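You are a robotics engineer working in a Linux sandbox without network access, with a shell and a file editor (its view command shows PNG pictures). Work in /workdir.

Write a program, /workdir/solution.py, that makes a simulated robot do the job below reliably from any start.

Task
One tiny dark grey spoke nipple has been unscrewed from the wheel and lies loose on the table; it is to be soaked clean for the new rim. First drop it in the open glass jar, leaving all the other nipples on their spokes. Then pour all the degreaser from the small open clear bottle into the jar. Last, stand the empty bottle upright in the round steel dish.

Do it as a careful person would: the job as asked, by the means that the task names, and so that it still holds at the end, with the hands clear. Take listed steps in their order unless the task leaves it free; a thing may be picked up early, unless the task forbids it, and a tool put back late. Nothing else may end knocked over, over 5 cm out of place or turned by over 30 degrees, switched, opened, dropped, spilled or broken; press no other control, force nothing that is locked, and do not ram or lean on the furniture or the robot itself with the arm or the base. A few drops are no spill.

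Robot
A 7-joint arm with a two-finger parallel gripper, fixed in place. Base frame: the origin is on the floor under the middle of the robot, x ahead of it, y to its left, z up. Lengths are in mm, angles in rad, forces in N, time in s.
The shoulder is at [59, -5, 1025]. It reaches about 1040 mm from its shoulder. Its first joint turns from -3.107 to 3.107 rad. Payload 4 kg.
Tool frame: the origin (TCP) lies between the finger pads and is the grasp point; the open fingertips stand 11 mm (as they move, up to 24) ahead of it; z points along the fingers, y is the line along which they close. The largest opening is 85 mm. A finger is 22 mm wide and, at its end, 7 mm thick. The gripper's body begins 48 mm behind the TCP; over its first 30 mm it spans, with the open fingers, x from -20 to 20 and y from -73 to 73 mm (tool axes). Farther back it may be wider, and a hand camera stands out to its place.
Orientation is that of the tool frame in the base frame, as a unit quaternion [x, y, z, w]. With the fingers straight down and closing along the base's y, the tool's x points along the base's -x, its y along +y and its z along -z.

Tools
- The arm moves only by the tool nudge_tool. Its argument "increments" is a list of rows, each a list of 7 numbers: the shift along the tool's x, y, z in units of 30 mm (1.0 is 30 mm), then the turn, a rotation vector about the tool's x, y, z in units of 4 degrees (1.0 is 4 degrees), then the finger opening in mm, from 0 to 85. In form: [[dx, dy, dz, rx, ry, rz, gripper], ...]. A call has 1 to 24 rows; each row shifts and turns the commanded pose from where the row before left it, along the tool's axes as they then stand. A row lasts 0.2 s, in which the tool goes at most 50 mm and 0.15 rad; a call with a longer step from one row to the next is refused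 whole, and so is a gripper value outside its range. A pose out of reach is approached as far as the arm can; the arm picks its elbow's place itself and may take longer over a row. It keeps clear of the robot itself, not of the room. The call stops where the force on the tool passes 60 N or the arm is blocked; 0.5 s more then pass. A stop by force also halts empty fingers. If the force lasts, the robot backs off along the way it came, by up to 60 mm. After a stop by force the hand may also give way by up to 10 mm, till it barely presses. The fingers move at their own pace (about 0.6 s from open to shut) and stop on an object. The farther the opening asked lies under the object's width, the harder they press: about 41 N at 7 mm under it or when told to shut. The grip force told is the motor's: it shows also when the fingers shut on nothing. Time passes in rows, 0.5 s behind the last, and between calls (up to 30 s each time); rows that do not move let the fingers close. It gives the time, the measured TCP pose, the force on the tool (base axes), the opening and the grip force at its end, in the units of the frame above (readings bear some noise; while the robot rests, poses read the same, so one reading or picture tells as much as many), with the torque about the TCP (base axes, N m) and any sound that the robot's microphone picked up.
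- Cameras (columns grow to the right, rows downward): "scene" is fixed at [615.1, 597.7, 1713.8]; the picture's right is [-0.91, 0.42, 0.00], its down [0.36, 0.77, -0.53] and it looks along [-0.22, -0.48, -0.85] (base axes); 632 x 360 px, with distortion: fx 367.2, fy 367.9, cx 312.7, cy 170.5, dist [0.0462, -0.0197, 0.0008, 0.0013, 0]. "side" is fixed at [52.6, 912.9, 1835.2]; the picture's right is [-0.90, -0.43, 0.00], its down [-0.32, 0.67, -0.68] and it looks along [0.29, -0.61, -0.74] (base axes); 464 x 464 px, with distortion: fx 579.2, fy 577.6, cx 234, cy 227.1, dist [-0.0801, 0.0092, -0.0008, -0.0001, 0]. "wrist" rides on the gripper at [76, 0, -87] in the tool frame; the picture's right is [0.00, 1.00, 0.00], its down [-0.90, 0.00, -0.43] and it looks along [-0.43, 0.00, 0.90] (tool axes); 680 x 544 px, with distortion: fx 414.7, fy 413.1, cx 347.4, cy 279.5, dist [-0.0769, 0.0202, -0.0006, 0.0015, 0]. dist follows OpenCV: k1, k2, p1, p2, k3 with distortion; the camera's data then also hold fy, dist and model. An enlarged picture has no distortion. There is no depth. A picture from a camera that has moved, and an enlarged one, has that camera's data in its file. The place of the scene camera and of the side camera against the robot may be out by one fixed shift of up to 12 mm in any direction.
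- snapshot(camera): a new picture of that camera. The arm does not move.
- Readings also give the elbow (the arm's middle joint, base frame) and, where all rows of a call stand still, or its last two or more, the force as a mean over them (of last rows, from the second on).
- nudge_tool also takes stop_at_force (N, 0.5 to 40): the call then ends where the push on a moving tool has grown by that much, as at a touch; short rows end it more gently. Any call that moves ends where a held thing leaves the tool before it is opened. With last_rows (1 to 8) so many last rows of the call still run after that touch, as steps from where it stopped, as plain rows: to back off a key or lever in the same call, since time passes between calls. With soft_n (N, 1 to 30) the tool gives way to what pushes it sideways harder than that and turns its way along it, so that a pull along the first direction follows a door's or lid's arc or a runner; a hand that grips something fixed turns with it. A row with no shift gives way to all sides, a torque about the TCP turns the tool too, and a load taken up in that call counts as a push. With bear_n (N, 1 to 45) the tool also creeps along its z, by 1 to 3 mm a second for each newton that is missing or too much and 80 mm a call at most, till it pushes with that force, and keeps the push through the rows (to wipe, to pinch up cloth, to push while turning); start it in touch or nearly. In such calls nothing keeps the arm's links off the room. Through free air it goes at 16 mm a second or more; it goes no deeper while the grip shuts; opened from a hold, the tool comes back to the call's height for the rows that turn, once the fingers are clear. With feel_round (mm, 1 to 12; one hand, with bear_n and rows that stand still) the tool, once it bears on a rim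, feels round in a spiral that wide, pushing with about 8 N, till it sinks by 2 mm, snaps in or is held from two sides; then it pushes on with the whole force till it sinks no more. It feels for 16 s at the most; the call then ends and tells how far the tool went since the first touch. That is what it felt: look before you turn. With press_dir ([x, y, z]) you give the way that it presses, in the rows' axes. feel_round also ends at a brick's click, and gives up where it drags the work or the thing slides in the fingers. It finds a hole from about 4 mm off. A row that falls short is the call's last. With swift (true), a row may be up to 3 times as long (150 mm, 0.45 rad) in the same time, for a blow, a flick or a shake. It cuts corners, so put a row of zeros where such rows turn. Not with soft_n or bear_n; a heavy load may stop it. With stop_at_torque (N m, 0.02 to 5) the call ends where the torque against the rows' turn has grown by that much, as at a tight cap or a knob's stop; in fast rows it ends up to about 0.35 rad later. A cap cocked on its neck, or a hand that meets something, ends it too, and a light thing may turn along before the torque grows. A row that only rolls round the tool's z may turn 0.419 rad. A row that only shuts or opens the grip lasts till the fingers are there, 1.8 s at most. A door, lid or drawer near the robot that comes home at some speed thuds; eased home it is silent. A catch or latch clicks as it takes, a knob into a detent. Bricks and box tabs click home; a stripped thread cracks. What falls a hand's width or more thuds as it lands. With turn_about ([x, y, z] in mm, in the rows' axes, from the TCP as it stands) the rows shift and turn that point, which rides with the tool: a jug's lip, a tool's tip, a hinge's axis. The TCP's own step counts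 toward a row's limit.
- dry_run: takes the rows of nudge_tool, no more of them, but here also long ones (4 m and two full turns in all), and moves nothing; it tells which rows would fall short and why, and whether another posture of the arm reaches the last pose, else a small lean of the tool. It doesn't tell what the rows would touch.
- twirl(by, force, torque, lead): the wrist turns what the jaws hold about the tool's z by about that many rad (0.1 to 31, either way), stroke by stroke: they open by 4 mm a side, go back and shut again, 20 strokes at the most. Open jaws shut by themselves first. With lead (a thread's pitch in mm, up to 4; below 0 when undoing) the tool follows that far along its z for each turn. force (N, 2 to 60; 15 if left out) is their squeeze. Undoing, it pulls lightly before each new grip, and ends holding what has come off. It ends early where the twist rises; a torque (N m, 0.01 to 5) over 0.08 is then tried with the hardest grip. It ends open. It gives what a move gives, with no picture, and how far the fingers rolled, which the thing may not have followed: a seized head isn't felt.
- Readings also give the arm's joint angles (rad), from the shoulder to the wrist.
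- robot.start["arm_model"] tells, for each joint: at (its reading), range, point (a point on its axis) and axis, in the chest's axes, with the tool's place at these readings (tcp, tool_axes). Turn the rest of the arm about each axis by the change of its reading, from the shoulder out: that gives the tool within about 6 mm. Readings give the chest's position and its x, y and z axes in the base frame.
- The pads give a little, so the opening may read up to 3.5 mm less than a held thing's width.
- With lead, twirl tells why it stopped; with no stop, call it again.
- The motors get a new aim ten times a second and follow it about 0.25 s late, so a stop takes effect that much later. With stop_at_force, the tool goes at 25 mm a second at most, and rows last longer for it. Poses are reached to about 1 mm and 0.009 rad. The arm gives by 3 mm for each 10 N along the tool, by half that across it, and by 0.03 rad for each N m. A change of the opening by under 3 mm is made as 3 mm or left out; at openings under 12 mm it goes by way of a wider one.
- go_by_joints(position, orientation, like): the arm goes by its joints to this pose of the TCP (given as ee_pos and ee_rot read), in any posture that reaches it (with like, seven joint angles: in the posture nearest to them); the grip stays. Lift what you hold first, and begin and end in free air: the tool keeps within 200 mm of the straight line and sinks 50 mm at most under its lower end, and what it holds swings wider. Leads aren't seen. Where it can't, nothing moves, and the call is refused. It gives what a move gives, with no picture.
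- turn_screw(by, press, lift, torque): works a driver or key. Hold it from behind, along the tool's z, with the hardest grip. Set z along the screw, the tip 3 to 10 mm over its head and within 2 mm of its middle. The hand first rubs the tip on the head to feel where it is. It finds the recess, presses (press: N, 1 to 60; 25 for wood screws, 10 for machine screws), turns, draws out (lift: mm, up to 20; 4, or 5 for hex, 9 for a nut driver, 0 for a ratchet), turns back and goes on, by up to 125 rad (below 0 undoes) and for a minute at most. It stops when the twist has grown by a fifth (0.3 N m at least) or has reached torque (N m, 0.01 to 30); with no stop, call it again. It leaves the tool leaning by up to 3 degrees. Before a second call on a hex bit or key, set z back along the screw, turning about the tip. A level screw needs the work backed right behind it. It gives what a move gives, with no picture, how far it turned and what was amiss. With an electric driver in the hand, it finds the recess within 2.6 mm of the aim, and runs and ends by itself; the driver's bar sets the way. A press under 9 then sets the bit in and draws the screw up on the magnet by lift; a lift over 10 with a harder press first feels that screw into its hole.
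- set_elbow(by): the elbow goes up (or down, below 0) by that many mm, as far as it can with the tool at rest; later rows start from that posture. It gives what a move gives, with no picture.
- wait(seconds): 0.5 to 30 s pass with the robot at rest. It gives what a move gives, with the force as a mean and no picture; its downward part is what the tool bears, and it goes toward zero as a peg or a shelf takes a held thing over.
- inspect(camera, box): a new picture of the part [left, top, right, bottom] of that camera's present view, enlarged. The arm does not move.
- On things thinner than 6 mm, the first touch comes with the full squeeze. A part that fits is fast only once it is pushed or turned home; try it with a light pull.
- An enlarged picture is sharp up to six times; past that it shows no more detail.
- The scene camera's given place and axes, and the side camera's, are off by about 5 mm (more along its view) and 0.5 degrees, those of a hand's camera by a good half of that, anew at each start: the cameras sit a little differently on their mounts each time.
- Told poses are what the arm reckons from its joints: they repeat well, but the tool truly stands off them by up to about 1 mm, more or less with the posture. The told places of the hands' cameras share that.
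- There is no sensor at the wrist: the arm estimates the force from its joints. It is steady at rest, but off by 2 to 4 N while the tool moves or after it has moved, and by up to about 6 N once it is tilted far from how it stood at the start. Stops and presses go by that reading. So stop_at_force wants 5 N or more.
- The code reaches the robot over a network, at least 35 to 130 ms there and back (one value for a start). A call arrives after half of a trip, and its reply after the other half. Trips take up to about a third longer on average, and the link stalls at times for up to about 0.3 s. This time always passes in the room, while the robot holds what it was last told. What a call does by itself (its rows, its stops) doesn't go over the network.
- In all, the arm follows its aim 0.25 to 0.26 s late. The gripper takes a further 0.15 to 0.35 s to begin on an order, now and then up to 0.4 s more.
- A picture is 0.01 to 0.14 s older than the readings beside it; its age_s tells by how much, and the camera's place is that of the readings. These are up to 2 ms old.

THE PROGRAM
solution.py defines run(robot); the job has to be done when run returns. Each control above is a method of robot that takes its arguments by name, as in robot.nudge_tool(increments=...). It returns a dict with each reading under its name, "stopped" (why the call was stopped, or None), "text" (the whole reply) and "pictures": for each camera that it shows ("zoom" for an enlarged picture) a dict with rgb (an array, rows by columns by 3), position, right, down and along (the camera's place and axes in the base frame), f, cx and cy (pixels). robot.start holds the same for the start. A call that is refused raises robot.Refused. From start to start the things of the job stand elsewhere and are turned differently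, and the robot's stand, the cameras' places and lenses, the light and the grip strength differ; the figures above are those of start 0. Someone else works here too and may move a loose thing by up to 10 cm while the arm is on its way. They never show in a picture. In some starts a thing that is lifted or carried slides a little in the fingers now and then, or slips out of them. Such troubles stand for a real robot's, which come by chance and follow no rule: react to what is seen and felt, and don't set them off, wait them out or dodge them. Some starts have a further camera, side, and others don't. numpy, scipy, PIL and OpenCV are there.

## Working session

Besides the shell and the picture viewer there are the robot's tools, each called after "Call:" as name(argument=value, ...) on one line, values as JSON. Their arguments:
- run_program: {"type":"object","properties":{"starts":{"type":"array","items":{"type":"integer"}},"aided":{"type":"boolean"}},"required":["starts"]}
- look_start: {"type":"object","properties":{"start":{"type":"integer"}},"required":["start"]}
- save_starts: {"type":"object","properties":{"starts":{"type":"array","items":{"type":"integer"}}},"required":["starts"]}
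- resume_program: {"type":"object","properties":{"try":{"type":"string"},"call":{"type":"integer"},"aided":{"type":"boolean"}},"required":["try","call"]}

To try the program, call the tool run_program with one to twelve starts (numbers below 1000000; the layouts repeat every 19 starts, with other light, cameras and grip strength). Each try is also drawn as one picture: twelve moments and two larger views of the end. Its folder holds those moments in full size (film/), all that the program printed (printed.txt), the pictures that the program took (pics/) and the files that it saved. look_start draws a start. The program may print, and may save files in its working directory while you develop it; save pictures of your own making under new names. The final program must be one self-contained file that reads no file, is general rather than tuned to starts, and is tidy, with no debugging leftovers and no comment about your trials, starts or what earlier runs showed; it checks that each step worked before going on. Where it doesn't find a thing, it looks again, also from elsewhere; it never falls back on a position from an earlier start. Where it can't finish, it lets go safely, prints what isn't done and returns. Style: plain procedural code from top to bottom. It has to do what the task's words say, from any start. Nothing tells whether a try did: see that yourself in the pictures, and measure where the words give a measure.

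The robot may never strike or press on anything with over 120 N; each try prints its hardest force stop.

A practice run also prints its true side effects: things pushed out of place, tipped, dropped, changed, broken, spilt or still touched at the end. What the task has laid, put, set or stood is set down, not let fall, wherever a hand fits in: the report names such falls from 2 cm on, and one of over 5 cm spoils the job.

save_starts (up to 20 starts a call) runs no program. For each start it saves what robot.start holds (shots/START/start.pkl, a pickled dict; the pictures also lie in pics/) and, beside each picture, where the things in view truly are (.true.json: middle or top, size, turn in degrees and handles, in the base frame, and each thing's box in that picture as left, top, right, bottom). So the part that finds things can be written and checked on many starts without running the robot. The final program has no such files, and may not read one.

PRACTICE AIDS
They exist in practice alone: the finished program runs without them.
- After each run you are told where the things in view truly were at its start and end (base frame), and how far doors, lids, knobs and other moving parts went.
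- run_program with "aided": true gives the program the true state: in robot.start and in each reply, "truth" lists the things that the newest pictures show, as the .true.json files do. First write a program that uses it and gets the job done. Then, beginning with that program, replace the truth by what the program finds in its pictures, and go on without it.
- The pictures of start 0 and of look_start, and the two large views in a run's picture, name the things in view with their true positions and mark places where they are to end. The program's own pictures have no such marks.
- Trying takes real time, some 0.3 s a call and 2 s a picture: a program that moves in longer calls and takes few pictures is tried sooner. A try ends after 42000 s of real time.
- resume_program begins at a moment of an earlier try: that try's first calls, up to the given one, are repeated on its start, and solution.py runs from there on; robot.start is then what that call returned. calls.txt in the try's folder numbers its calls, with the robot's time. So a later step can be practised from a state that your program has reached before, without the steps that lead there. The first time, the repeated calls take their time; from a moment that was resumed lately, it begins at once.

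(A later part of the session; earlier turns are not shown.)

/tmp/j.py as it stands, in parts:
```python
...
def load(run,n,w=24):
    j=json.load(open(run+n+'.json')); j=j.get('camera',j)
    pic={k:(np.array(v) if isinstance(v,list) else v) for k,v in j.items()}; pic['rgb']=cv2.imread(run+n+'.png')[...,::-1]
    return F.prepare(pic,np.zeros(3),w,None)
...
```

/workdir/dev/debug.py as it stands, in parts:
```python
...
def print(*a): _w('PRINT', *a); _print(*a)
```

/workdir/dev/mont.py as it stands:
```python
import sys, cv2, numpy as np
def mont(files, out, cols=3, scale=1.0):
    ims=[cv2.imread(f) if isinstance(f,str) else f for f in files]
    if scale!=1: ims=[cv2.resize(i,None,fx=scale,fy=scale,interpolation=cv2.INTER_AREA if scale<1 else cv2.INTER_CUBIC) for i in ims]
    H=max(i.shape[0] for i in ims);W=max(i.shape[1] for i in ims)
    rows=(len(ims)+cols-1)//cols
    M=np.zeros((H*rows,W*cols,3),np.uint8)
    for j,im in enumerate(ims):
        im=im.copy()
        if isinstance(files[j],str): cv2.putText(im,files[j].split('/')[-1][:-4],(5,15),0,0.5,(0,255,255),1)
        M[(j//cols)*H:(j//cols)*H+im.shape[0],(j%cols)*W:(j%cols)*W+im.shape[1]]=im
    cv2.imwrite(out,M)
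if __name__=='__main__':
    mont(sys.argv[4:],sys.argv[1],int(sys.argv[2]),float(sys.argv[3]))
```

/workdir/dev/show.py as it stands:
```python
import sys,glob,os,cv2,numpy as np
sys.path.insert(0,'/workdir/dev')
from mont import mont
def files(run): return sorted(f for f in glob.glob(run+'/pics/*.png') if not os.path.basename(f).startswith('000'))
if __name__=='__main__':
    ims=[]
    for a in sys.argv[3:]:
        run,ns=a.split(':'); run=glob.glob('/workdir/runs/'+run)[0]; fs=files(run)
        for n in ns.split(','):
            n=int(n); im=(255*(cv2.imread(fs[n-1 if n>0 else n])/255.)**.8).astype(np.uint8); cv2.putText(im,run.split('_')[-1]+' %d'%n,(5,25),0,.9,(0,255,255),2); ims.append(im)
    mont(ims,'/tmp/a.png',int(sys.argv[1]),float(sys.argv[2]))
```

Call:
run_program(starts=[134,135,136,137,138,139,140,141,142,143,144,145], aided=false)

```text
start 134: the program ran to its end; ended at 173 s after 102 calls; force stops 0; side effects: none; picture: runs/028_start134/film.png
truly, at the start (base frame, mm): glass jar middle [484.0, 206.0, 801.0], turned 78.0 degrees; bottle of degreaser middle [625.0, -29.0, 829.0], turned 34.0 degrees; nipple dish top [484.0, 446.0, 764.0], turned -140.0 degrees
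truly, at the end (base frame, mm): spoke nipple middle [496.0, 201.0, 757.0], turned -144.0 degrees; glass jar middle [484.0, 206.0, 801.0], turned 78.0 degrees; bottle of degreaser middle [485.0, 439.0, 843.0], turned 68.0 degrees; nipple dish top [484.0, 446.0, 764.0], turned -140.0 degrees; steel parts dish middle [484.0, 446.0, 771.0], turned -140.0 degrees; spoke 2 anticlockwise of the valve hole middle [827.0, 383.0, 862.0], turned to -0.0 degrees (shut 0.0, open 25.0); spoke 4 anticlockwise of the valve hole middle [828.0, 367.0, 867.0], turned to -0.0 degrees (shut 0.0, open 25.0); spoke 3 anticlockwise of the valve hole middle [821.0, 358.0, 842.0], turned to -0.0 degrees (shut 0.0, open 25.0); spoke 5 anticlockwise of the valve hole middle [824.0, 342.0, 842.0], turned to 0.0 degrees (shut 0.0, open 25.0); spoke 1 anticlockwise of the valve hole middle [833.0, 419.0, 825.0], turned to -0.0 degrees (shut 0.0, open 25.0); spoke 27 anticlockwise of the valve hole middle [843.0, 432.0, 822.0], turned to -0.0 degrees (shut 0.0, open 25.0); spoke 28 anticlockwise of the valve hole middle [853.0, 439.0, 846.0], turned to -0.0 degrees (shut 0.0, open 25.0); spoke 6 anticlockwise of the valve hole middle [855.0, 309.0, 867.0], turned to -0.0 degrees (shut 0.0, open 25.0)
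truly, parts that move: spoke 4 anticlockwise of the valve hole turns from 0 (shut) to 25 (open) degrees: -0 at the start, -0 to -0 on the way, -0 at the end; spoke 2 anticlockwise of the valve hole turns from 0 (shut) to 25 (open) degrees: -0 at the start, -0 to -0 on the way, -0 at the end; spoke 3 anticlockwise of the valve hole turns from 0 (shut) to 25 (open) degrees: -0 at the start, -0 to -0 on the way, -0 at the end; spoke 5 anticlockwise of the valve hole turns from 0 (shut) to 25 (open) degrees: 0 at the start, 0 to 0 on the way, 0 at the end; spoke 6 anticlockwise of the valve hole turns from 0 (shut) to 25 (open) degrees: -0 at the start, -0 to -0 on the way, -0 at the end; spoke 8 anticlockwise of the valve hole turns from 0 (shut) to 25 (open) degrees: 0 at the start, 0 to 0 on the way, 0 at the end; spoke 1 anticlockwise of the valve hole turns from 0 (shut) to 25 (open) degrees: -0 at the start, -0 to -0 on the way, -0 at the end; spoke 7 anticlockwise of the valve hole turns from 0 (shut) to 25 (open) degrees: 0 at the start, 0 to 0 on the way, 0 at the end
stand bottle in dish: the bottle is not in the fingers
Done: the nipple soaks in the jar and the empty bottle stands in the dish.

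start 135: the program ran to its end; ended at 177 s after 103 calls; force stops 0; side effects: none; picture: runs/028_start135/film.png
truly, at the start (base frame, mm): glass jar middle [527.0, 162.0, 801.0], turned -156.0 degrees; bottle of degreaser middle [468.0, -217.0, 829.0], turned 133.0 degrees; nipple dish top [521.0, 518.0, 764.0], turned 154.0 degrees
truly, at the end (base frame, mm): spoke nipple middle [526.0, 162.0, 761.0], turned 89.0 degrees; glass jar middle [527.0, 162.0, 801.0], turned -156.0 degrees; bottle of degreaser middle [519.0, 515.0, 843.0], turned 179.0 degrees; nipple dish top [521.0, 518.0, 764.0], turned 154.0 degrees; steel parts dish middle [521.0, 518.0, 771.0], turned 154.0 degrees; spoke nipple middle [771.0, 442.0, 853.0], turned 23.0 degrees; spoke 2 anticlockwise of the valve hole middle [827.0, 383.0, 862.0], turned to -0.0 degrees (shut 0.0, open 25.0); spoke 4 anticlockwise of the valve hole middle [828.0, 367.0, 867.0], turned to -0.0 degrees (shut 0.0, open 25.0); spoke 3 anticlockwise of the valve hole middle [821.0, 358.0, 842.0], turned to -0.0 degrees (shut 0.0, open 25.0); spoke 1 anticlockwise of the valve hole middle [833.0, 419.0, 825.0], turned to -0.0 degrees (shut 0.0, open 25.0); spoke 5 anticlockwise of the valve hole middle [824.0, 342.0, 842.0], turned to 0.0 degrees (shut 0.0, open 25.0); spoke 28 anticlockwise of the valve hole middle [853.0, 439.0, 846.0], turned to -0.0 degrees (shut 0.0, open 25.0); spoke 27 anticlockwise of the valve hole middle [843.0, 432.0, 822.0], turned to -0.0 degrees (shut 0.0, open 25.0); spoke 6 anticlockwise of the valve hole middle [855.0, 309.0, 867.0], turned to -0.0 degrees (shut 0.0, open 25.0)
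truly, parts that move: spoke 4 anticlockwise of the valve hole turns from 0 (shut) to 25 (open) degrees: -0 at the start, -0 to -0 on the way, -0 at the end; spoke 2 anticlockwise of the valve hole turns from 0 (shut) to 25 (open) degrees: -0 at the start, -0 to -0 on the way, -0 at the end; spoke 3 anticlockwise of the valve hole turns from 0 (shut) to 25 (open) degrees: -0 at the start, -0 to -0 on the way, -0 at the end; spoke 5 anticlockwise of the valve hole turns from 0 (shut) to 25 (open) degrees: 0 at the start, 0 to 0 on the way, 0 at the end; spoke 6 anticlockwise of the valve hole turns from 0 (shut) to 25 (open) degrees: -0 at the start, -0 to -0 on the way, -0 at the end; spoke 8 anticlockwise of the valve hole turns from 0 (shut) to 25 (open) degrees: 0 at the start, 0 to 0 on the way, 0 at the end; spoke 1 anticlockwise of the valve hole turns from 0 (shut) to 25 (open) degrees: -0 at the start, -0 to -0 on the way, -0 at the end; spoke 7 anticlockwise of the valve hole turns from 0 (shut) to 25 (open) degrees: 0 at the start, 0 to 0 on the way, 0 at the end
Done: the nipple soaks in the jar and the empty bottle stands in the dish.

start 136: the program ran to its end; ended at 187 s after 104 calls; force stops 0; side effects: none; picture: runs/028_start136/film.png
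truly, at the start (base frame, mm): spoke nipple middle [420.0, 119.0, 757.0], turned -60.0 degrees; glass jar middle [552.0, -98.0, 801.0], turned 3.0 degrees; bottle of degreaser middle [643.0, -285.0, 829.0], turned 3.0 degrees; nipple dish top [466.0, 510.0, 764.0], turned -98.0 degrees
truly, at the end (base frame, mm): spoke nipple middle [551.0, -98.0, 761.0], turned -82.0 degrees; glass jar middle [552.0, -98.0, 801.0], turned 3.0 degrees; bottle of degreaser middle [466.0, 503.0, 843.0], turned 57.0 degrees; nipple dish top [466.0, 510.0, 764.0], turned -98.0 degrees; steel parts dish middle [466.0, 510.0, 771.0], turned -98.0 degrees; spoke 2 anticlockwise of the valve hole middle [827.0, 333.0, 862.0], turned to -0.0 degrees (shut 0.0, open 25.0)
truly, parts that move: spoke 6 anticlockwise of the valve hole turns from 0 (shut) to 25 (open) degrees: -0 at the start, -0 to -0 on the way, -0 at the end; spoke 8 anticlockwise of the valve hole turns from 0 (shut) to 25 (open) degrees: 0 at the start, 0 to 0 on the way, 0 at the end; spoke 5 anticlockwise of the valve hole turns from 0 (shut) to 25 (open) degrees: 0 at the start, 0 to 0 on the way, 0 at the end; spoke 4 anticlockwise of the valve hole turns from 0 (shut) to 25 (open) degrees: -0 at the start, -0 to -0 on the way, -0 at the end; spoke 3 anticlockwise of the valve hole turns from 0 (shut) to 25 (open) degrees: -0 at the start, -0 to -0 on the way, -0 at the end; spoke 7 anticlockwise of the valve hole turns from 0 (shut) to 25 (open) degrees: 0 at the start, 0 to 0 on the way, 0 at the end; spoke 2 anticlockwise of the valve hole turns from 0 (shut) to 25 (open) degrees: -0 at the start, -0 to -0 on the way, -0 at the end; spoke 9 anticlockwise of the valve hole turns from 0 (shut) to 25 (open)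 degrees: 0 at the start, 0 to 0 on the way, 0 at the end
Done: the nipple soaks in the jar and the empty bottle stands in the dish.

start 137: the program ran to its end; ended at 184 s after 103 calls; force stops 0; side effects: none; picture: runs/028_start137/film.png
truly, at the start (base frame, mm): spoke nipple middle [558.0, 174.0, 757.0], turned -11.0 degrees; glass jar middle [477.0, -3.0, 801.0], turned -84.0 degrees; bottle of degreaser middle [422.0, -238.0, 829.0], turned -63.0 degrees; nipple dish top [422.0, 265.0, 764.0], turned -61.0 degrees
truly, at the end (base frame, mm): spoke nipple middle [478.0, -4.0, 761.0], turned -26.0 degrees; glass jar middle [477.0, -3.0, 801.0], turned -84.0 degrees; bottle of degreaser middle [424.0, 265.0, 843.0], turned 11.0 degrees; nipple dish top [422.0, 265.0, 764.0], turned -61.0 degrees; steel parts dish middle [422.0, 265.0, 771.0], turned -61.0 degrees; spoke 4 anticlockwise of the valve hole middle [778.0, 317.0, 867.0], turned to -0.0 degrees (shut 0.0, open 25.0); spoke 3 anticlockwise of the valve hole middle [771.0, 308.0, 842.0], turned to -0.0 degrees (shut 0.0, open 25.0); spoke 5 anticlockwise of the valve hole middle [774.0, 292.0, 842.0], turned to 0.0 degrees (shut 0.0, open 25.0); spoke 6 anticlockwise of the valve hole middle [805.0, 259.0, 867.0], turned to -0.0 degrees (shut 0.0, open 25.0); spoke 8 anticlockwise of the valve hole middle [818.0, 249.0, 868.0], turned to 0.0 degrees (shut 0.0, open 25.0); spoke 7 anticlockwise of the valve hole middle [814.0, 242.0, 842.0], turned to 0.0 degrees (shut 0.0, open 25.0); spoke 9 anticlockwise of the valve hole middle [828.0, 234.0, 836.0], turned to 0.0 degrees (shut 0.0, open 25.0)
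truly, parts that move: spoke 6 anticlockwise of the valve hole turns from 0 (shut) to 25 (open) degrees: -0 at the start, -0 to -0 on the way, -0 at the end; spoke 8 anticlockwise of the valve hole turns from 0 (shut) to 25 (open) degrees: 0 at the start, 0 to 0 on the way, 0 at the end; spoke 4 anticlockwise of the valve hole turns from 0 (shut) to 25 (open) degrees: -0 at the start, -0 to -0 on the way, -0 at the end; spoke 5 anticlockwise of the valve hole turns from 0 (shut) to 25 (open) degrees: 0 at the start, 0 to 0 on the way, 0 at the end; spoke 7 anticlockwise of the valve hole turns from 0 (shut) to 25 (open) degrees: 0 at the start, 0 to 0 on the way, 0 at the end; spoke 3 anticlockwise of the valve hole turns from 0 (shut) to 25 (open) degrees: -0 at the start, -0 to -0 on the way, -0 at the end; spoke 9 anticlockwise of the valve hole turns from 0 (shut) to 25 (open) degrees: 0 at the start, 0 to 0 on the way, 0 at the end; spoke 10 anticlockwise of the valve hole turns from 0 (shut) to 25 (open) degrees: 0 at the start, 0 to 0 on the way, 0 at the end
Done: the nipple soaks in the jar and the empty bottle stands in the dish.

start 138: the program ran to its end; ended at 235 s after 129 calls; force stops 0; side effects: none; picture: runs/028_start138/film.png
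truly, at the start (base frame, mm): spoke nipple middle [397.0, 133.0, 757.0], turned -128.0 degrees; glass jar middle [508.0, 105.0, 801.0], turned -59.0 degrees; bottle of degreaser middle [632.0, -160.0, 829.0], turned -29.0 degrees; nipple dish top [480.0, 424.0, 764.0], turned -8.0 degrees; steel parts dish middle [480.0, 424.0, 771.0], turned -8.0 degrees
truly, at the end (base frame, mm): spoke nipple middle [521.0, 91.0, 757.0], turned -103.0 degrees; glass jar middle [508.0, 105.0, 801.0], turned -59.0 degrees; bottle of degreaser middle [484.0, 414.0, 843.0], turned 30.0 degrees; nipple dish top [480.0, 424.0, 764.0], turned -8.0 degrees; steel parts dish middle [480.0, 424.0, 771.0], turned -8.0 degrees; spoke 4 anticlockwise of the valve hole middle [778.0, 367.0, 867.0], turned to -0.0 degrees (shut 0.0, open 25.0); spoke 2 anticlockwise of the valve hole middle [777.0, 383.0, 862.0], turned to -0.0 degrees (shut 0.0, open 25.0); spoke 3 anticlockwise of the valve hole middle [771.0, 358.0, 842.0], turned to -0.0 degrees (shut 0.0, open 25.0); spoke 5 anticlockwise of the valve hole middle [774.0, 342.0, 842.0], turned to 0.0 degrees (shut 0.0, open 25.0); spoke 1 anticlockwise of the valve hole middle [783.0, 419.0, 825.0], turned to -0.0 degrees (shut 0.0, open 25.0); spoke 6 anticlockwise of the valve hole middle [805.0, 309.0, 867.0], turned to -0.0 degrees (shut 0.0, open 25.0); spoke 28 anticlockwise of the valve hole middle [803.0, 439.0, 846.0], turned to -0.0 degrees (shut 0.0, open 25.0); spoke 27 anticlockwise of the valve hole middle [793.0, 432.0, 822.0], turned to -0.0 degrees (shut 0.0, open 25.0); spoke 8 anticlockwise of the valve hole middle [818.0, 299.0, 868.0], turned to 0.0 degrees (shut 0.0, open 25.0); spoke 26 anticlockwise of the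 valve hole middle [814.0, 448.0, 838.0], turned to -0.0 degrees (shut 0.0, open 25.0); spoke 7 anticlockwise of the valve hole middle [814.0, 292.0, 842.0], turned to 0.0 degrees (shut 0.0, open 25.0)
truly, parts that move: spoke 2 anticlockwise of the valve hole turns from 0 (shut) to 25 (open) degrees: -0 at the start, -0 to -0 on the way, -0 at the end; spoke 4 anticlockwise of the valve hole turns from 0 (shut) to 25 (open) degrees: -0 at the start, -0 to -0 on the way, -0 at the end; spoke 3 anticlockwise of the valve hole turns from 0 (shut) to 25 (open) degrees: -0 at the start, -0 to -0 on the way, -0 at the end; spoke 5 anticlockwise of the valve hole turns from 0 (shut) to 25 (open) degrees: 0 at the start, 0 to 0 on the way, 0 at the end; spoke 1 anticlockwise of the valve hole turns from 0 (shut) to 25 (open) degrees: -0 at the start, -0 to -0 on the way, -0 at the end; spoke 28 anticlockwise of the valve hole turns from 0 (shut) to 25 (open) degrees: -0 at the start, -0 to -0 on the way, -0 at the end; spoke 27 anticlockwise of the valve hole turns from 0 (shut) to 25 (open) degrees: -0 at the start, -0 to -0 on the way, -0 at the end; spoke 6 anticlockwise of the valve hole turns from 0 (shut) to 25 (open) degrees: -0 at the start, -0 to -0 on the way, -0 at the end
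pour degreaser: the bottle slid in the fingers
Done: the nipple soaks in the jar and the empty bottle stands in the dish.

start 139: the program ran to its end; ended at 182 s after 103 calls; force stops 0; side effects: none; picture: runs/028_start139/film.png
truly, at the start (base frame, mm): spoke nipple middle [594.0, 21.0, 757.0], turned -98.0 degrees; glass jar middle [582.0, 168.0, 801.0], turned -110.0 degrees; bottle of degreaser middle [432.0, -225.0, 829.0], turned 4.0 degrees; nipple dish top [522.0, 640.0, 764.0], turned 29.0 degrees
truly, at the end (base frame, mm): spoke nipple middle [600.0, 194.0, 757.0], turned 110.0 degrees; glass jar middle [582.0, 168.0, 801.0], turned -110.0 degrees; bottle of degreaser middle [522.0, 633.0, 843.0], turned 44.0 degrees; nipple dish top [522.0, 640.0, 764.0], turned 29.0 degrees; steel parts dish middle [522.0, 640.0, 771.0], turned 29.0 degrees; spoke 2 anticlockwise of the valve hole middle [827.0, 383.0, 862.0], turned to -0.0 degrees (shut 0.0, open 25.0); spoke 1 anticlockwise of the valve hole middle [833.0, 419.0, 825.0], turned to -0.0 degrees (shut 0.0, open 25.0); spoke 28 anticlockwise of the valve hole middle [853.0, 440.0, 846.0], turned to -0.0 degrees (shut 0.0, open 25.0); spoke 4 anticlockwise of the valve hole middle [828.0, 368.0, 867.0], turned to -0.0 degrees (shut 0.0, open 25.0); spoke 27 anticlockwise of the valve hole middle [842.0, 432.0, 822.0], turned to -0.0 degrees (shut 0.0, open 25.0); spoke 3 anticlockwise of the valve hole middle [821.0, 358.0, 842.0], turned to -0.0 degrees (shut 0.0, open 25.0); spoke 26 anticlockwise of the valve hole middle [864.0, 449.0, 838.0], turned to -0.0 degrees (shut 0.0, open 25.0)
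truly, parts that move: spoke 6 anticlockwise of the valve hole turns from 0 (shut) to 25 (open) degrees: -0 at the start, -0 to -0 on the way, -0 at the end; spoke 8 anticlockwise of the valve hole turns from 0 (shut) to 25 (open) degrees: 0 at the start, 0 to 0 on the way, 0 at the end; spoke 5 anticlockwise of the valve hole turns from 0 (shut) to 25 (open) degrees: 0 at the start, 0 to 0 on the way, 0 at the end; spoke 7 anticlockwise of the valve hole turns from 0 (shut) to 25 (open) degrees: 0 at the start, 0 to 0 on the way, 0 at the end; spoke 4 anticlockwise of the valve hole turns from 0 (shut) to 25 (open) degrees: -0 at the start, -0 to -0 on the way, -0 at the end; spoke 3 anticlockwise of the valve hole turns from 0 (shut) to 25 (open) degrees: -0 at the start, -0 to -0 on the way, -0 at the end; spoke 9 anticlockwise of the valve hole turns from 0 (shut) to 25 (open) degrees: 0 at the start, 0 to 0 on the way, 0 at the end; spoke 2 anticlockwise of the valve hole turns from 0 (shut) to 25 (open) degrees: -0 at the start, -0 to -0 on the way, -0 at the end
Done: the nipple soaks in the jar and the empty bottle stands in the dish.

start 140: the program ran to its end; ended at 179 s after 104 calls; force stops 0; side effects: none; picture: runs/028_start140/film.png
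truly, at the start (base frame, mm): glass jar middle [537.0, 134.0, 801.0], turned -9.0 degrees; bottle of degreaser middle [561.0, -8.0, 829.0], turned 113.0 degrees; nipple dish top [427.0, 535.0, 764.0], turned 172.0 degrees
truly, at the end (base frame, mm): spoke nipple middle [569.0, 109.0, 756.0], turned -42.0 degrees; glass jar middle [537.0, 134.0, 801.0], turned -9.0 degrees; bottle of degreaser middle [429.0, 528.0, 843.0], turned 145.0 degrees; nipple dish top [427.0, 535.0, 764.0], turned 172.0 degrees; steel parts dish middle [427.0, 535.0, 771.0], turned 172.0 degrees; spoke 2 anticlockwise of the valve hole middle [777.0, 333.0, 862.0], turned to -0.0 degrees (shut 0.0, open 25.0); spoke 4 anticlockwise of the valve hole middle [778.0, 317.0, 867.0], turned to -0.0 degrees (shut 0.0, open 25.0)
truly, parts that move: spoke 6 anticlockwise of the valve hole turns from 0 (shut) to 25 (open) degrees: -0 at the start, -0 to -0 on the way, -0 at the end; spoke 8 anticlockwise of the valve hole turns from 0 (shut) to 25 (open) degrees: 0 at the start, 0 to 0 on the way, 0 at the end; spoke 4 anticlockwise of the valve hole turns from 0 (shut) to 25 (open) degrees: -0 at the start, -0 to -0 on the way, -0 at the end; spoke 5 anticlockwise of the valve hole turns from 0 (shut) to 25 (open) degrees: 0 at the start, 0 to 0 on the way, 0 at the end; spoke 7 anticlockwise of the valve hole turns from 0 (shut) to 25 (open) degrees: 0 at the start, 0 to 0 on the way, 0 at the end; spoke 3 anticlockwise of the valve hole turns from 0 (shut) to 25 (open) degrees: -0 at the start, -0 to -0 on the way, -0 at the end; spoke 2 anticlockwise of the valve hole turns from 0 (shut) to 25 (open) degrees: -0 at the start, -0 to -0 on the way, -0 at the end; spoke 9 anticlockwise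 of the valve hole turns from 0 (shut) to 25 (open) degrees: 0 at the start, 0 to 0 on the way, 0 at the end
Done: the nipple soaks in the jar and the empty bottle stands in the dish.

start 141: the program ran to its end; ended at 189 s after 103 calls; force stops 0; side effects: none; picture: runs/028_start141/film.png
truly, at the start (base frame, mm): spoke nipple middle [486.0, 221.0, 757.0], turned 156.0 degrees; glass jar middle [492.0, -23.0, 801.0], turned 19.0 degrees; bottle of degreaser middle [449.0, -266.0, 829.0], turned -147.0 degrees; nipple dish top [527.0, 555.0, 764.0], turned 33.0 degrees; spoke nipple middle [763.0, 290.0, 875.0], turned 37.0 degrees
truly, at the end (base frame, mm): spoke nipple middle [469.0, -52.0, 756.0], turned 118.0 degrees; glass jar middle [492.0, -23.0, 801.0], turned 19.0 degrees; bottle of degreaser middle [529.0, 546.0, 843.0], turned -92.0 degrees; nipple dish top [527.0, 555.0, 764.0], turned 33.0 degrees; steel parts dish middle [527.0, 555.0, 771.0], turned 33.0 degrees; spoke 2 anticlockwise of the valve hole middle [827.0, 333.0, 862.0], turned to -0.0 degrees (shut 0.0, open 25.0); spoke 4 anticlockwise of the valve hole middle [828.0, 317.0, 867.0], turned to -0.0 degrees (shut 0.0, open 25.0); spoke 1 anticlockwise of the valve hole middle [833.0, 369.0, 825.0], turned to -0.0 degrees (shut 0.0, open 25.0); spoke 28 anticlockwise of the valve hole middle [853.0, 389.0, 846.0], turned to -0.0 degrees (shut 0.0, open 25.0); spoke 27 anticlockwise of the valve hole middle [843.0, 382.0, 822.0], turned to -0.0 degrees (shut 0.0, open 25.0); spoke 3 anticlockwise of the valve hole middle [821.0, 308.0, 842.0], turned to -0.0 degrees (shut 0.0, open 25.0); spoke 26 anticlockwise of the valve hole middle [864.0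, 398.0, 838.0], turned to -0.0 degrees (shut 0.0, open 25.0); spoke 5 anticlockwise of the valve hole middle [824.0, 292.0, 842.0], turned to 0.0 degrees (shut 0.0, open 25.0)
truly, parts that move: spoke 4 anticlockwise of the valve hole turns from 0 (shut) to 25 (open) degrees: -0 at the start, -0 to -0 on the way, -0 at the end; spoke 2 anticlockwise of the valve hole turns from 0 (shut) to 25 (open) degrees: -0 at the start, -0 to -0 on the way, -0 at the end; spoke 3 anticlockwise of the valve hole turns from 0 (shut) to 25 (open) degrees: -0 at the start, -0 to -0 on the way, -0 at the end; spoke 5 anticlockwise of the valve hole turns from 0 (shut) to 25 (open) degrees: 0 at the start, 0 to 0 on the way, 0 at the end; spoke 6 anticlockwise of the valve hole turns from 0 (shut) to 25 (open) degrees: -0 at the start, -0 to -0 on the way, -0 at the end; spoke 1 anticlockwise of the valve hole turns from 0 (shut) to 25 (open) degrees: -0 at the start, -0 to -0 on the way, -0 at the end; spoke 8 anticlockwise of the valve hole turns from 0 (shut) to 25 (open) degrees: 0 at the start, 0 to 0 on the way, 0 at the end; spoke 28 anticlockwise of the valve hole turns from 0 (shut) to 25 (open) degrees: -0 at the start, -0 to -0 on the way, -0 at the end
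Done: the nipple soaks in the jar and the empty bottle stands in the dish.

start 142: the program ran to its end; ended at 173 s after 103 calls; force stops 0; side effects: none; picture: runs/028_start142/film.png
truly, at the start (base frame, mm): spoke nipple middle [561.0, 185.0, 757.0], turned 43.0 degrees; glass jar middle [690.0, 67.0, 801.0], turned -31.0 degrees; bottle of degreaser middle [579.0, -98.0, 829.0], turned -151.0 degrees; nipple dish top [623.0, 290.0, 764.0], turned -93.0 degrees
truly, at the end (base frame, mm): spoke nipple middle [680.0, 43.0, 757.0], turned 64.0 degrees; glass jar middle [690.0, 67.0, 801.0], turned -31.0 degrees; bottle of degreaser middle [625.0, 287.0, 843.0], turned -133.0 degrees; nipple dish top [623.0, 290.0, 764.0], turned -93.0 degrees; steel parts dish middle [623.0, 290.0, 771.0], turned -93.0 degrees
truly, parts that move: spoke 5 anticlockwise of the valve hole turns from 0 (shut) to 25 (open) degrees: 0 at the start, 0 to 0 on the way, 0 at the end; spoke 3 anticlockwise of the valve hole turns from 0 (shut) to 25 (open) degrees: -0 at the start, -0 to -0 on the way, -0 at the end; spoke 4 anticlockwise of the valve hole turns from 0 (shut) to 25 (open) degrees: -0 at the start, -0 to -0 on the way, -0 at the end; spoke 2 anticlockwise of the valve hole turns from 0 (shut) to 25 (open) degrees: -0 at the start, -0 to -0 on the way, -0 at the end; spoke 9 anticlockwise of the valve hole turns from 0 (shut) to 25 (open) degrees: 0 at the start, 0 to 0 on the way, 0 at the end; spoke 1 anticlockwise of the valve hole turns from 0 (shut) to 25 (open) degrees: -0 at the start, -0 to -0 on the way, -0 at the end; spoke 27 anticlockwise of the valve hole turns from 0 (shut) to 25 (open) degrees: -0 at the start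, -0 to -0 on the way, -0 at the end; spoke 28 anticlockwise of the valve hole turns from 0 (shut) to 25 (open) degrees: -0 at the start, -0 to -0 on the way, -0 at the end
Done: the nipple soaks in the jar and the empty bottle stands in the dish.

start 143: the program ran to its end; ended at 181 s after 106 calls; force stops 0; side effects: none; picture: runs/028_start143/film.png
truly, at the start (base frame, mm): spoke nipple middle [422.0, 181.0, 757.0], turned -122.0 degrees; glass jar middle [502.0, 81.0, 801.0], turned 55.0 degrees; bottle of degreaser middle [509.0, -102.0, 829.0], turned -122.0 degrees; nipple dish top [549.0, 455.0, 764.0], turned -61.0 degrees
truly, at the end (base frame, mm): spoke nipple middle [503.0, 80.0, 761.0], turned 166.0 degrees; glass jar middle [502.0, 81.0, 801.0], turned 55.0 degrees; bottle of degreaser middle [553.0, 450.0, 843.0], turned -101.0 degrees; nipple dish top [549.0, 455.0, 764.0], turned -61.0 degrees; steel parts dish middle [549.0, 455.0, 771.0], turned -61.0 degrees; spoke nipple middle [762.0, 390.0, 875.0], turned 37.0 degrees; spoke 4 anticlockwise of the valve hole middle [828.0, 418.0, 867.0], turned to -0.0 degrees (shut 0.0, open 25.0); spoke 2 anticlockwise of the valve hole middle [827.0, 433.0, 862.0], turned to -0.0 degrees (shut 0.0, open 25.0); spoke 3 anticlockwise of the valve hole middle [821.0, 408.0, 842.0], turned to -0.0 degrees (shut 0.0, open 25.0); spoke 5 anticlockwise of the valve hole middle [824.0, 393.0, 842.0], turned to 0.0 degrees (shut 0.0, open 25.0); spoke 6 anticlockwise of the valve hole middle [855.0, 359.0, 867.0], turned to -0.0 degrees (shut 0.0, open 25.0); spoke 28 anticlockwise of the valve hole middle [853.0, 490.0, 846.0], turned to -0.0 degrees (shut 0.0, open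 25.0); spoke 27 anticlockwise of the valve hole middle [842.0, 482.0, 822.0], turned to -0.0 degrees (shut 0.0, open 25.0); spoke 8 anticlockwise of the valve hole middle [868.0, 350.0, 868.0], turned to 0.0 degrees (shut 0.0, open 25.0); spoke 26 anticlockwise of the valve hole middle [864.0, 499.0, 838.0], turned to -0.0 degrees (shut 0.0, open 25.0); spoke 7 anticlockwise of the valve hole middle [864.0, 342.0, 842.0], turned to 0.0 degrees (shut 0.0, open 25.0)
truly, parts that move: kitchen scale tare button slides from 0 (shut) to 2 (open) mm: -0 at the start, -0 to -0 on the way, -0 at the end; spoke 6 anticlockwise of the valve hole turns from 0 (shut) to 25 (open) degrees: -0 at the start, -0 to -0 on the way, -0 at the end; spoke 8 anticlockwise of the valve hole turns from 0 (shut) to 25 (open) degrees: 0 at the start, 0 to 0 on the way, 0 at the end; spoke 7 anticlockwise of the valve hole turns from 0 (shut) to 25 (open) degrees: 0 at the start, 0 to 0 on the way, 0 at the end; spoke 5 anticlockwise of the valve hole turns from 0 (shut) to 25 (open) degrees: 0 at the start, 0 to 0 on the way, 0 at the end; spoke 9 anticlockwise of the valve hole turns from 0 (shut) to 25 (open) degrees: 0 at the start, 0 to 0 on the way, 0 at the end; spoke 4 anticlockwise of the valve hole turns from 0 (shut) to 25 (open) degrees: -0 at the start, -0 to -0 on the way, -0 at the end; spoke 2 anticlockwise of the valve hole turns from 0 (shut) to 25 (open) degrees: -0 at the start, -0 to -0 on the way, -0 at the end
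Done: the nipple soaks in the jar and the empty bottle stands in the dish.

start 144: the program ran to its end; ended at 177 s after 103 calls; force stops 0; side effects: none; picture: runs/028_start144/film.png
truly, at the start (base frame, mm): spoke nipple middle [644.0, 139.0, 757.0], turned -88.0 degrees; glass jar middle [697.0, -62.0, 801.0], turned 62.0 degrees; bottle of degreaser middle [574.0, -160.0, 829.0], turned 114.0 degrees; nipple dish top [568.0, 487.0, 764.0], turned 37.0 degrees
truly, at the end (base frame, mm): spoke nipple middle [697.0, -63.0, 761.0], turned -122.0 degrees; glass jar middle [697.0, -62.0, 801.0], turned 62.0 degrees; bottle of degreaser middle [568.0, 484.0, 843.0], turned 156.0 degrees; nipple dish top [568.0, 487.0, 764.0], turned 37.0 degrees; steel parts dish middle [568.0, 487.0, 771.0], turned 37.0 degrees; spoke nipple middle [821.0, 392.0, 853.0], turned 23.0 degrees; spoke 2 anticlockwise of the valve hole middle [877.0, 333.0, 862.0], turned to -0.0 degrees (shut 0.0, open 25.0); spoke 4 anticlockwise of the valve hole middle [878.0, 317.0, 867.0], turned to -0.0 degrees (shut 0.0, open 25.0); spoke 3 anticlockwise of the valve hole middle [871.0, 308.0, 842.0], turned to -0.0 degrees (shut 0.0, open 25.0); spoke 1 anticlockwise of the valve hole middle [883.0, 369.0, 825.0], turned to -0.0 degrees (shut 0.0, open 25.0); spoke 28 anticlockwise of the valve hole middle [903.0, 389.0, 846.0], turned to -0.0 degrees (shut 0.0, open 25.0); spoke 5 anticlockwise of the valve hole middle [874.0, 292.0, 842.0], turned to 0.0 degrees (shut 0.0, open 25.0); spoke 27 anticlockwise of the valve hole middle [893.0, 382.0, 822.0], turned to -0.0 degrees (shut 0.0, open 25.0); spoke 26 anticlockwise of the valve hole middle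 [914.0, 398.0, 838.0], turned to -0.0 degrees (shut 0.0, open 25.0)
truly, parts that move: spoke 6 anticlockwise of the valve hole turns from 0 (shut) to 25 (open) degrees: -0 at the start, -0 to -0 on the way, -0 at the end; spoke 5 anticlockwise of the valve hole turns from 0 (shut) to 25 (open) degrees: 0 at the start, 0 to 0 on the way, 0 at the end; spoke 4 anticlockwise of the valve hole turns from 0 (shut) to 25 (open) degrees: -0 at the start, -0 to -0 on the way, -0 at the end; spoke 8 anticlockwise of the valve hole turns from 0 (shut) to 25 (open) degrees: 0 at the start, 0 to 0 on the way, 0 at the end; spoke 3 anticlockwise of the valve hole turns from 0 (shut) to 25 (open) degrees: -0 at the start, -0 to -0 on the way, -0 at the end; spoke 2 anticlockwise of the valve hole turns from 0 (shut) to 25 (open) degrees: -0 at the start, -0 to -0 on the way, -0 at the end; spoke 7 anticlockwise of the valve hole turns from 0 (shut) to 25 (open) degrees: 0 at the start, 0 to 0 on the way, 0 at the end; spoke 9 anticlockwise of the valve hole turns from 0 (shut) to 25 (open) degrees: 0 at the start, 0 to 0 on the way, 0 at the end
Done: the nipple soaks in the jar and the empty bottle stands in the dish.

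start 145: the program ran to its end; ended at 220 s after 128 calls; force stops 0; side effects: none; picture: runs/028_start145/film.png
truly, at the start (base frame, mm): spoke nipple middle [613.0, 79.0, 757.0], turned -60.0 degrees; glass jar middle [506.0, 51.0, 801.0], turned -6.0 degrees; bottle of degreaser middle [611.0, 2.0, 829.0], turned 180.0 degrees; nipple dish top [584.0, 447.0, 764.0], turned -90.0 degrees
truly, at the end (base frame, mm): spoke nipple middle [470.0, 40.0, 757.0], turned 55.0 degrees; glass jar middle [506.0, 51.0, 801.0], turned -6.0 degrees; bottle of degreaser middle [585.0, 438.0, 843.0], turned -164.0 degrees; nipple dish top [584.0, 447.0, 764.0], turned -90.0 degrees; steel parts dish middle [584.0, 447.0, 771.0], turned -90.0 degrees; spoke nipple middle [811.0, 409.0, 863.0], turned 43.0 degrees; spoke 2 anticlockwise of the valve hole middle [877.0, 383.0, 862.0], turned to -0.0 degrees (shut 0.0, open 25.0); spoke 4 anticlockwise of the valve hole middle [878.0, 367.0, 867.0], turned to -0.0 degrees (shut 0.0, open 25.0); spoke 3 anticlockwise of the valve hole middle [871.0, 358.0, 842.0], turned to -0.0 degrees (shut 0.0, open 25.0); spoke 5 anticlockwise of the valve hole middle [874.0, 342.0, 842.0], turned to 0.0 degrees (shut 0.0, open 25.0); spoke 28 anticlockwise of the valve hole middle [903.0, 439.0, 846.0], turned to -0.0 degrees (shut 0.0, open 25.0); spoke 27 anticlockwise of the valve hole middle [893.0, 432.0, 822.0], turned to -0.0 degrees (shut 0.0, open 25.0); spoke 6 anticlockwise of the valve hole middle [905.0, 309.0, 867.0], turned to -0.0 degrees (shut 0.0, open 25.0); spoke 26 anticlockwise of the valve hole middle [914.0, 448.0, 838.0], turned to -0.0 degrees (shut 0.0, open 25.0); spoke 8 anticlockwise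 of the valve hole middle [918.0, 299.0, 868.0], turned to 0.0 degrees (shut 0.0, open 25.0); spoke 7 anticlockwise of the valve hole middle [914.0, 292.0, 842.0], turned to 0.0 degrees (shut 0.0, open 25.0)
truly, parts that move: spoke 6 anticlockwise of the valve hole turns from 0 (shut) to 25 (open) degrees: -0 at the start, -0 to -0 on the way, -0 at the end; spoke 8 anticlockwise of the valve hole turns from 0 (shut) to 25 (open) degrees: 0 at the start, 0 to 0 on the way, 0 at the end; spoke 5 anticlockwise of the valve hole turns from 0 (shut) to 25 (open) degrees: 0 at the start, 0 to 0 on the way, 0 at the end; spoke 4 anticlockwise of the valve hole turns from 0 (shut) to 25 (open) degrees: -0 at the start, -0 to -0 on the way, -0 at the end; spoke 2 anticlockwise of the valve hole turns from 0 (shut) to 25 (open) degrees: -0 at the start, -0 to -0 on the way, -0 at the end; spoke 3 anticlockwise of the valve hole turns from 0 (shut) to 25 (open) degrees: -0 at the start, -0 to -0 on the way, -0 at the end; spoke 27 anticlockwise of the valve hole turns from 0 (shut) to 25 (open) degrees: -0 at the start, -0 to -0 on the way, -0 at the end; spoke 28 anticlockwise of the valve hole turns from 0 (shut) to 25 (open) degrees: -0 at the start, -0 to -0 on the way, -0 at the end
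pour degreaser: the bottle slid in the fingers
Done: the nipple soaks in the jar and the empty bottle stands in the dish.
```

```bash
cd /workdir && sed -n 86,110p runs/028_start134/calls.txt | tr '\n' ';'; echo; ls runs/028_start134/pics | grep png | tail -9 | tr '\n' ' '; echo; cat > /tmp/p.py <<'E'
import sys,glob,os,numpy as np
sys.path.insert(0,'/workdir/dev'); sys.path.insert(0,'/tmp')
import final as F
from j import load
for run in ('028_start134','022_start106'):
  for f in sorted(glob.glob('/workdir/runs/%s/pics/*_wrist.png'%run))[-7:]:
    n=os.path.basename(f)[:-4]; pic=load(os.path.dirname(f)+'/',n,57); p,R=pic['tool']
    print(run,n,p.round(0),'pitch',np.degrees(np.arcsin(-R[2,2])).round(0))
E
python /tmp/p.py; python dev/show.py 4 .6 '028_start134:-8,-7,-6,-5,-4,-3,-2,-1'
```

```text
86 148.9 s nudge_tool;87 149.0 s snapshot;88 151.2 s nudge_tool;89 153.7 s nudge_tool;90 153.8 s snapshot;91 157.1 s nudge_tool;92 158.6 s set_elbow;93 158.6 s snapshot;94 160.3 s wait;95 162.4 s nudge_tool;96 162.4 s snapshot;97 164.8 s nudge_tool;98 166.1 s nudge_tool;99 168.1 s nudge_tool;100 169.3 s nudge_tool;101 173.3 s nudge_tool;102 173.4 s snapshot;
093_wrist.png 095_wrist.png 098_wrist.png 100_wrist.png 107_wrist.png 111_wrist.png 114_wrist.png 118_wrist.png 125_wrist.png 
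028_start134 098_wrist [524. 124. 898.] pitch 67.0
028_start134 100_wrist [518. 133. 904.] pitch 53.0
028_start134 107_wrist [519. 130. 900.] pitch 70.0
028_start134 111_wrist [ 345.  260. 1034.] pitch 51.0
028_start134 114_wrist [485. 436. 968.] pitch 23.0
028_start134 118_wrist [486. 438. 891.] pitch 22.0
028_start134 125_wrist [ 451.  406. 1015.] pitch 72.0
022_start106 094_wrist [ 689. -155.  887.] pitch 81.0
022_start106 097_wrist [ 693. -153.  896.] pitch 65.0
022_start106 099_wrist [ 697. -144.  902.] pitch 49.0
022_start106 106_wrist [ 682. -140.  894.] pitch 68.0
022_start106 110_wrist [ 421.  323. 1034.] pitch 53.0
022_start106 114_wrist [568. 482. 966.] pitch 25.0
022_start106 118_wrist [ 533.  449. 1015.] pitch 72.0
```

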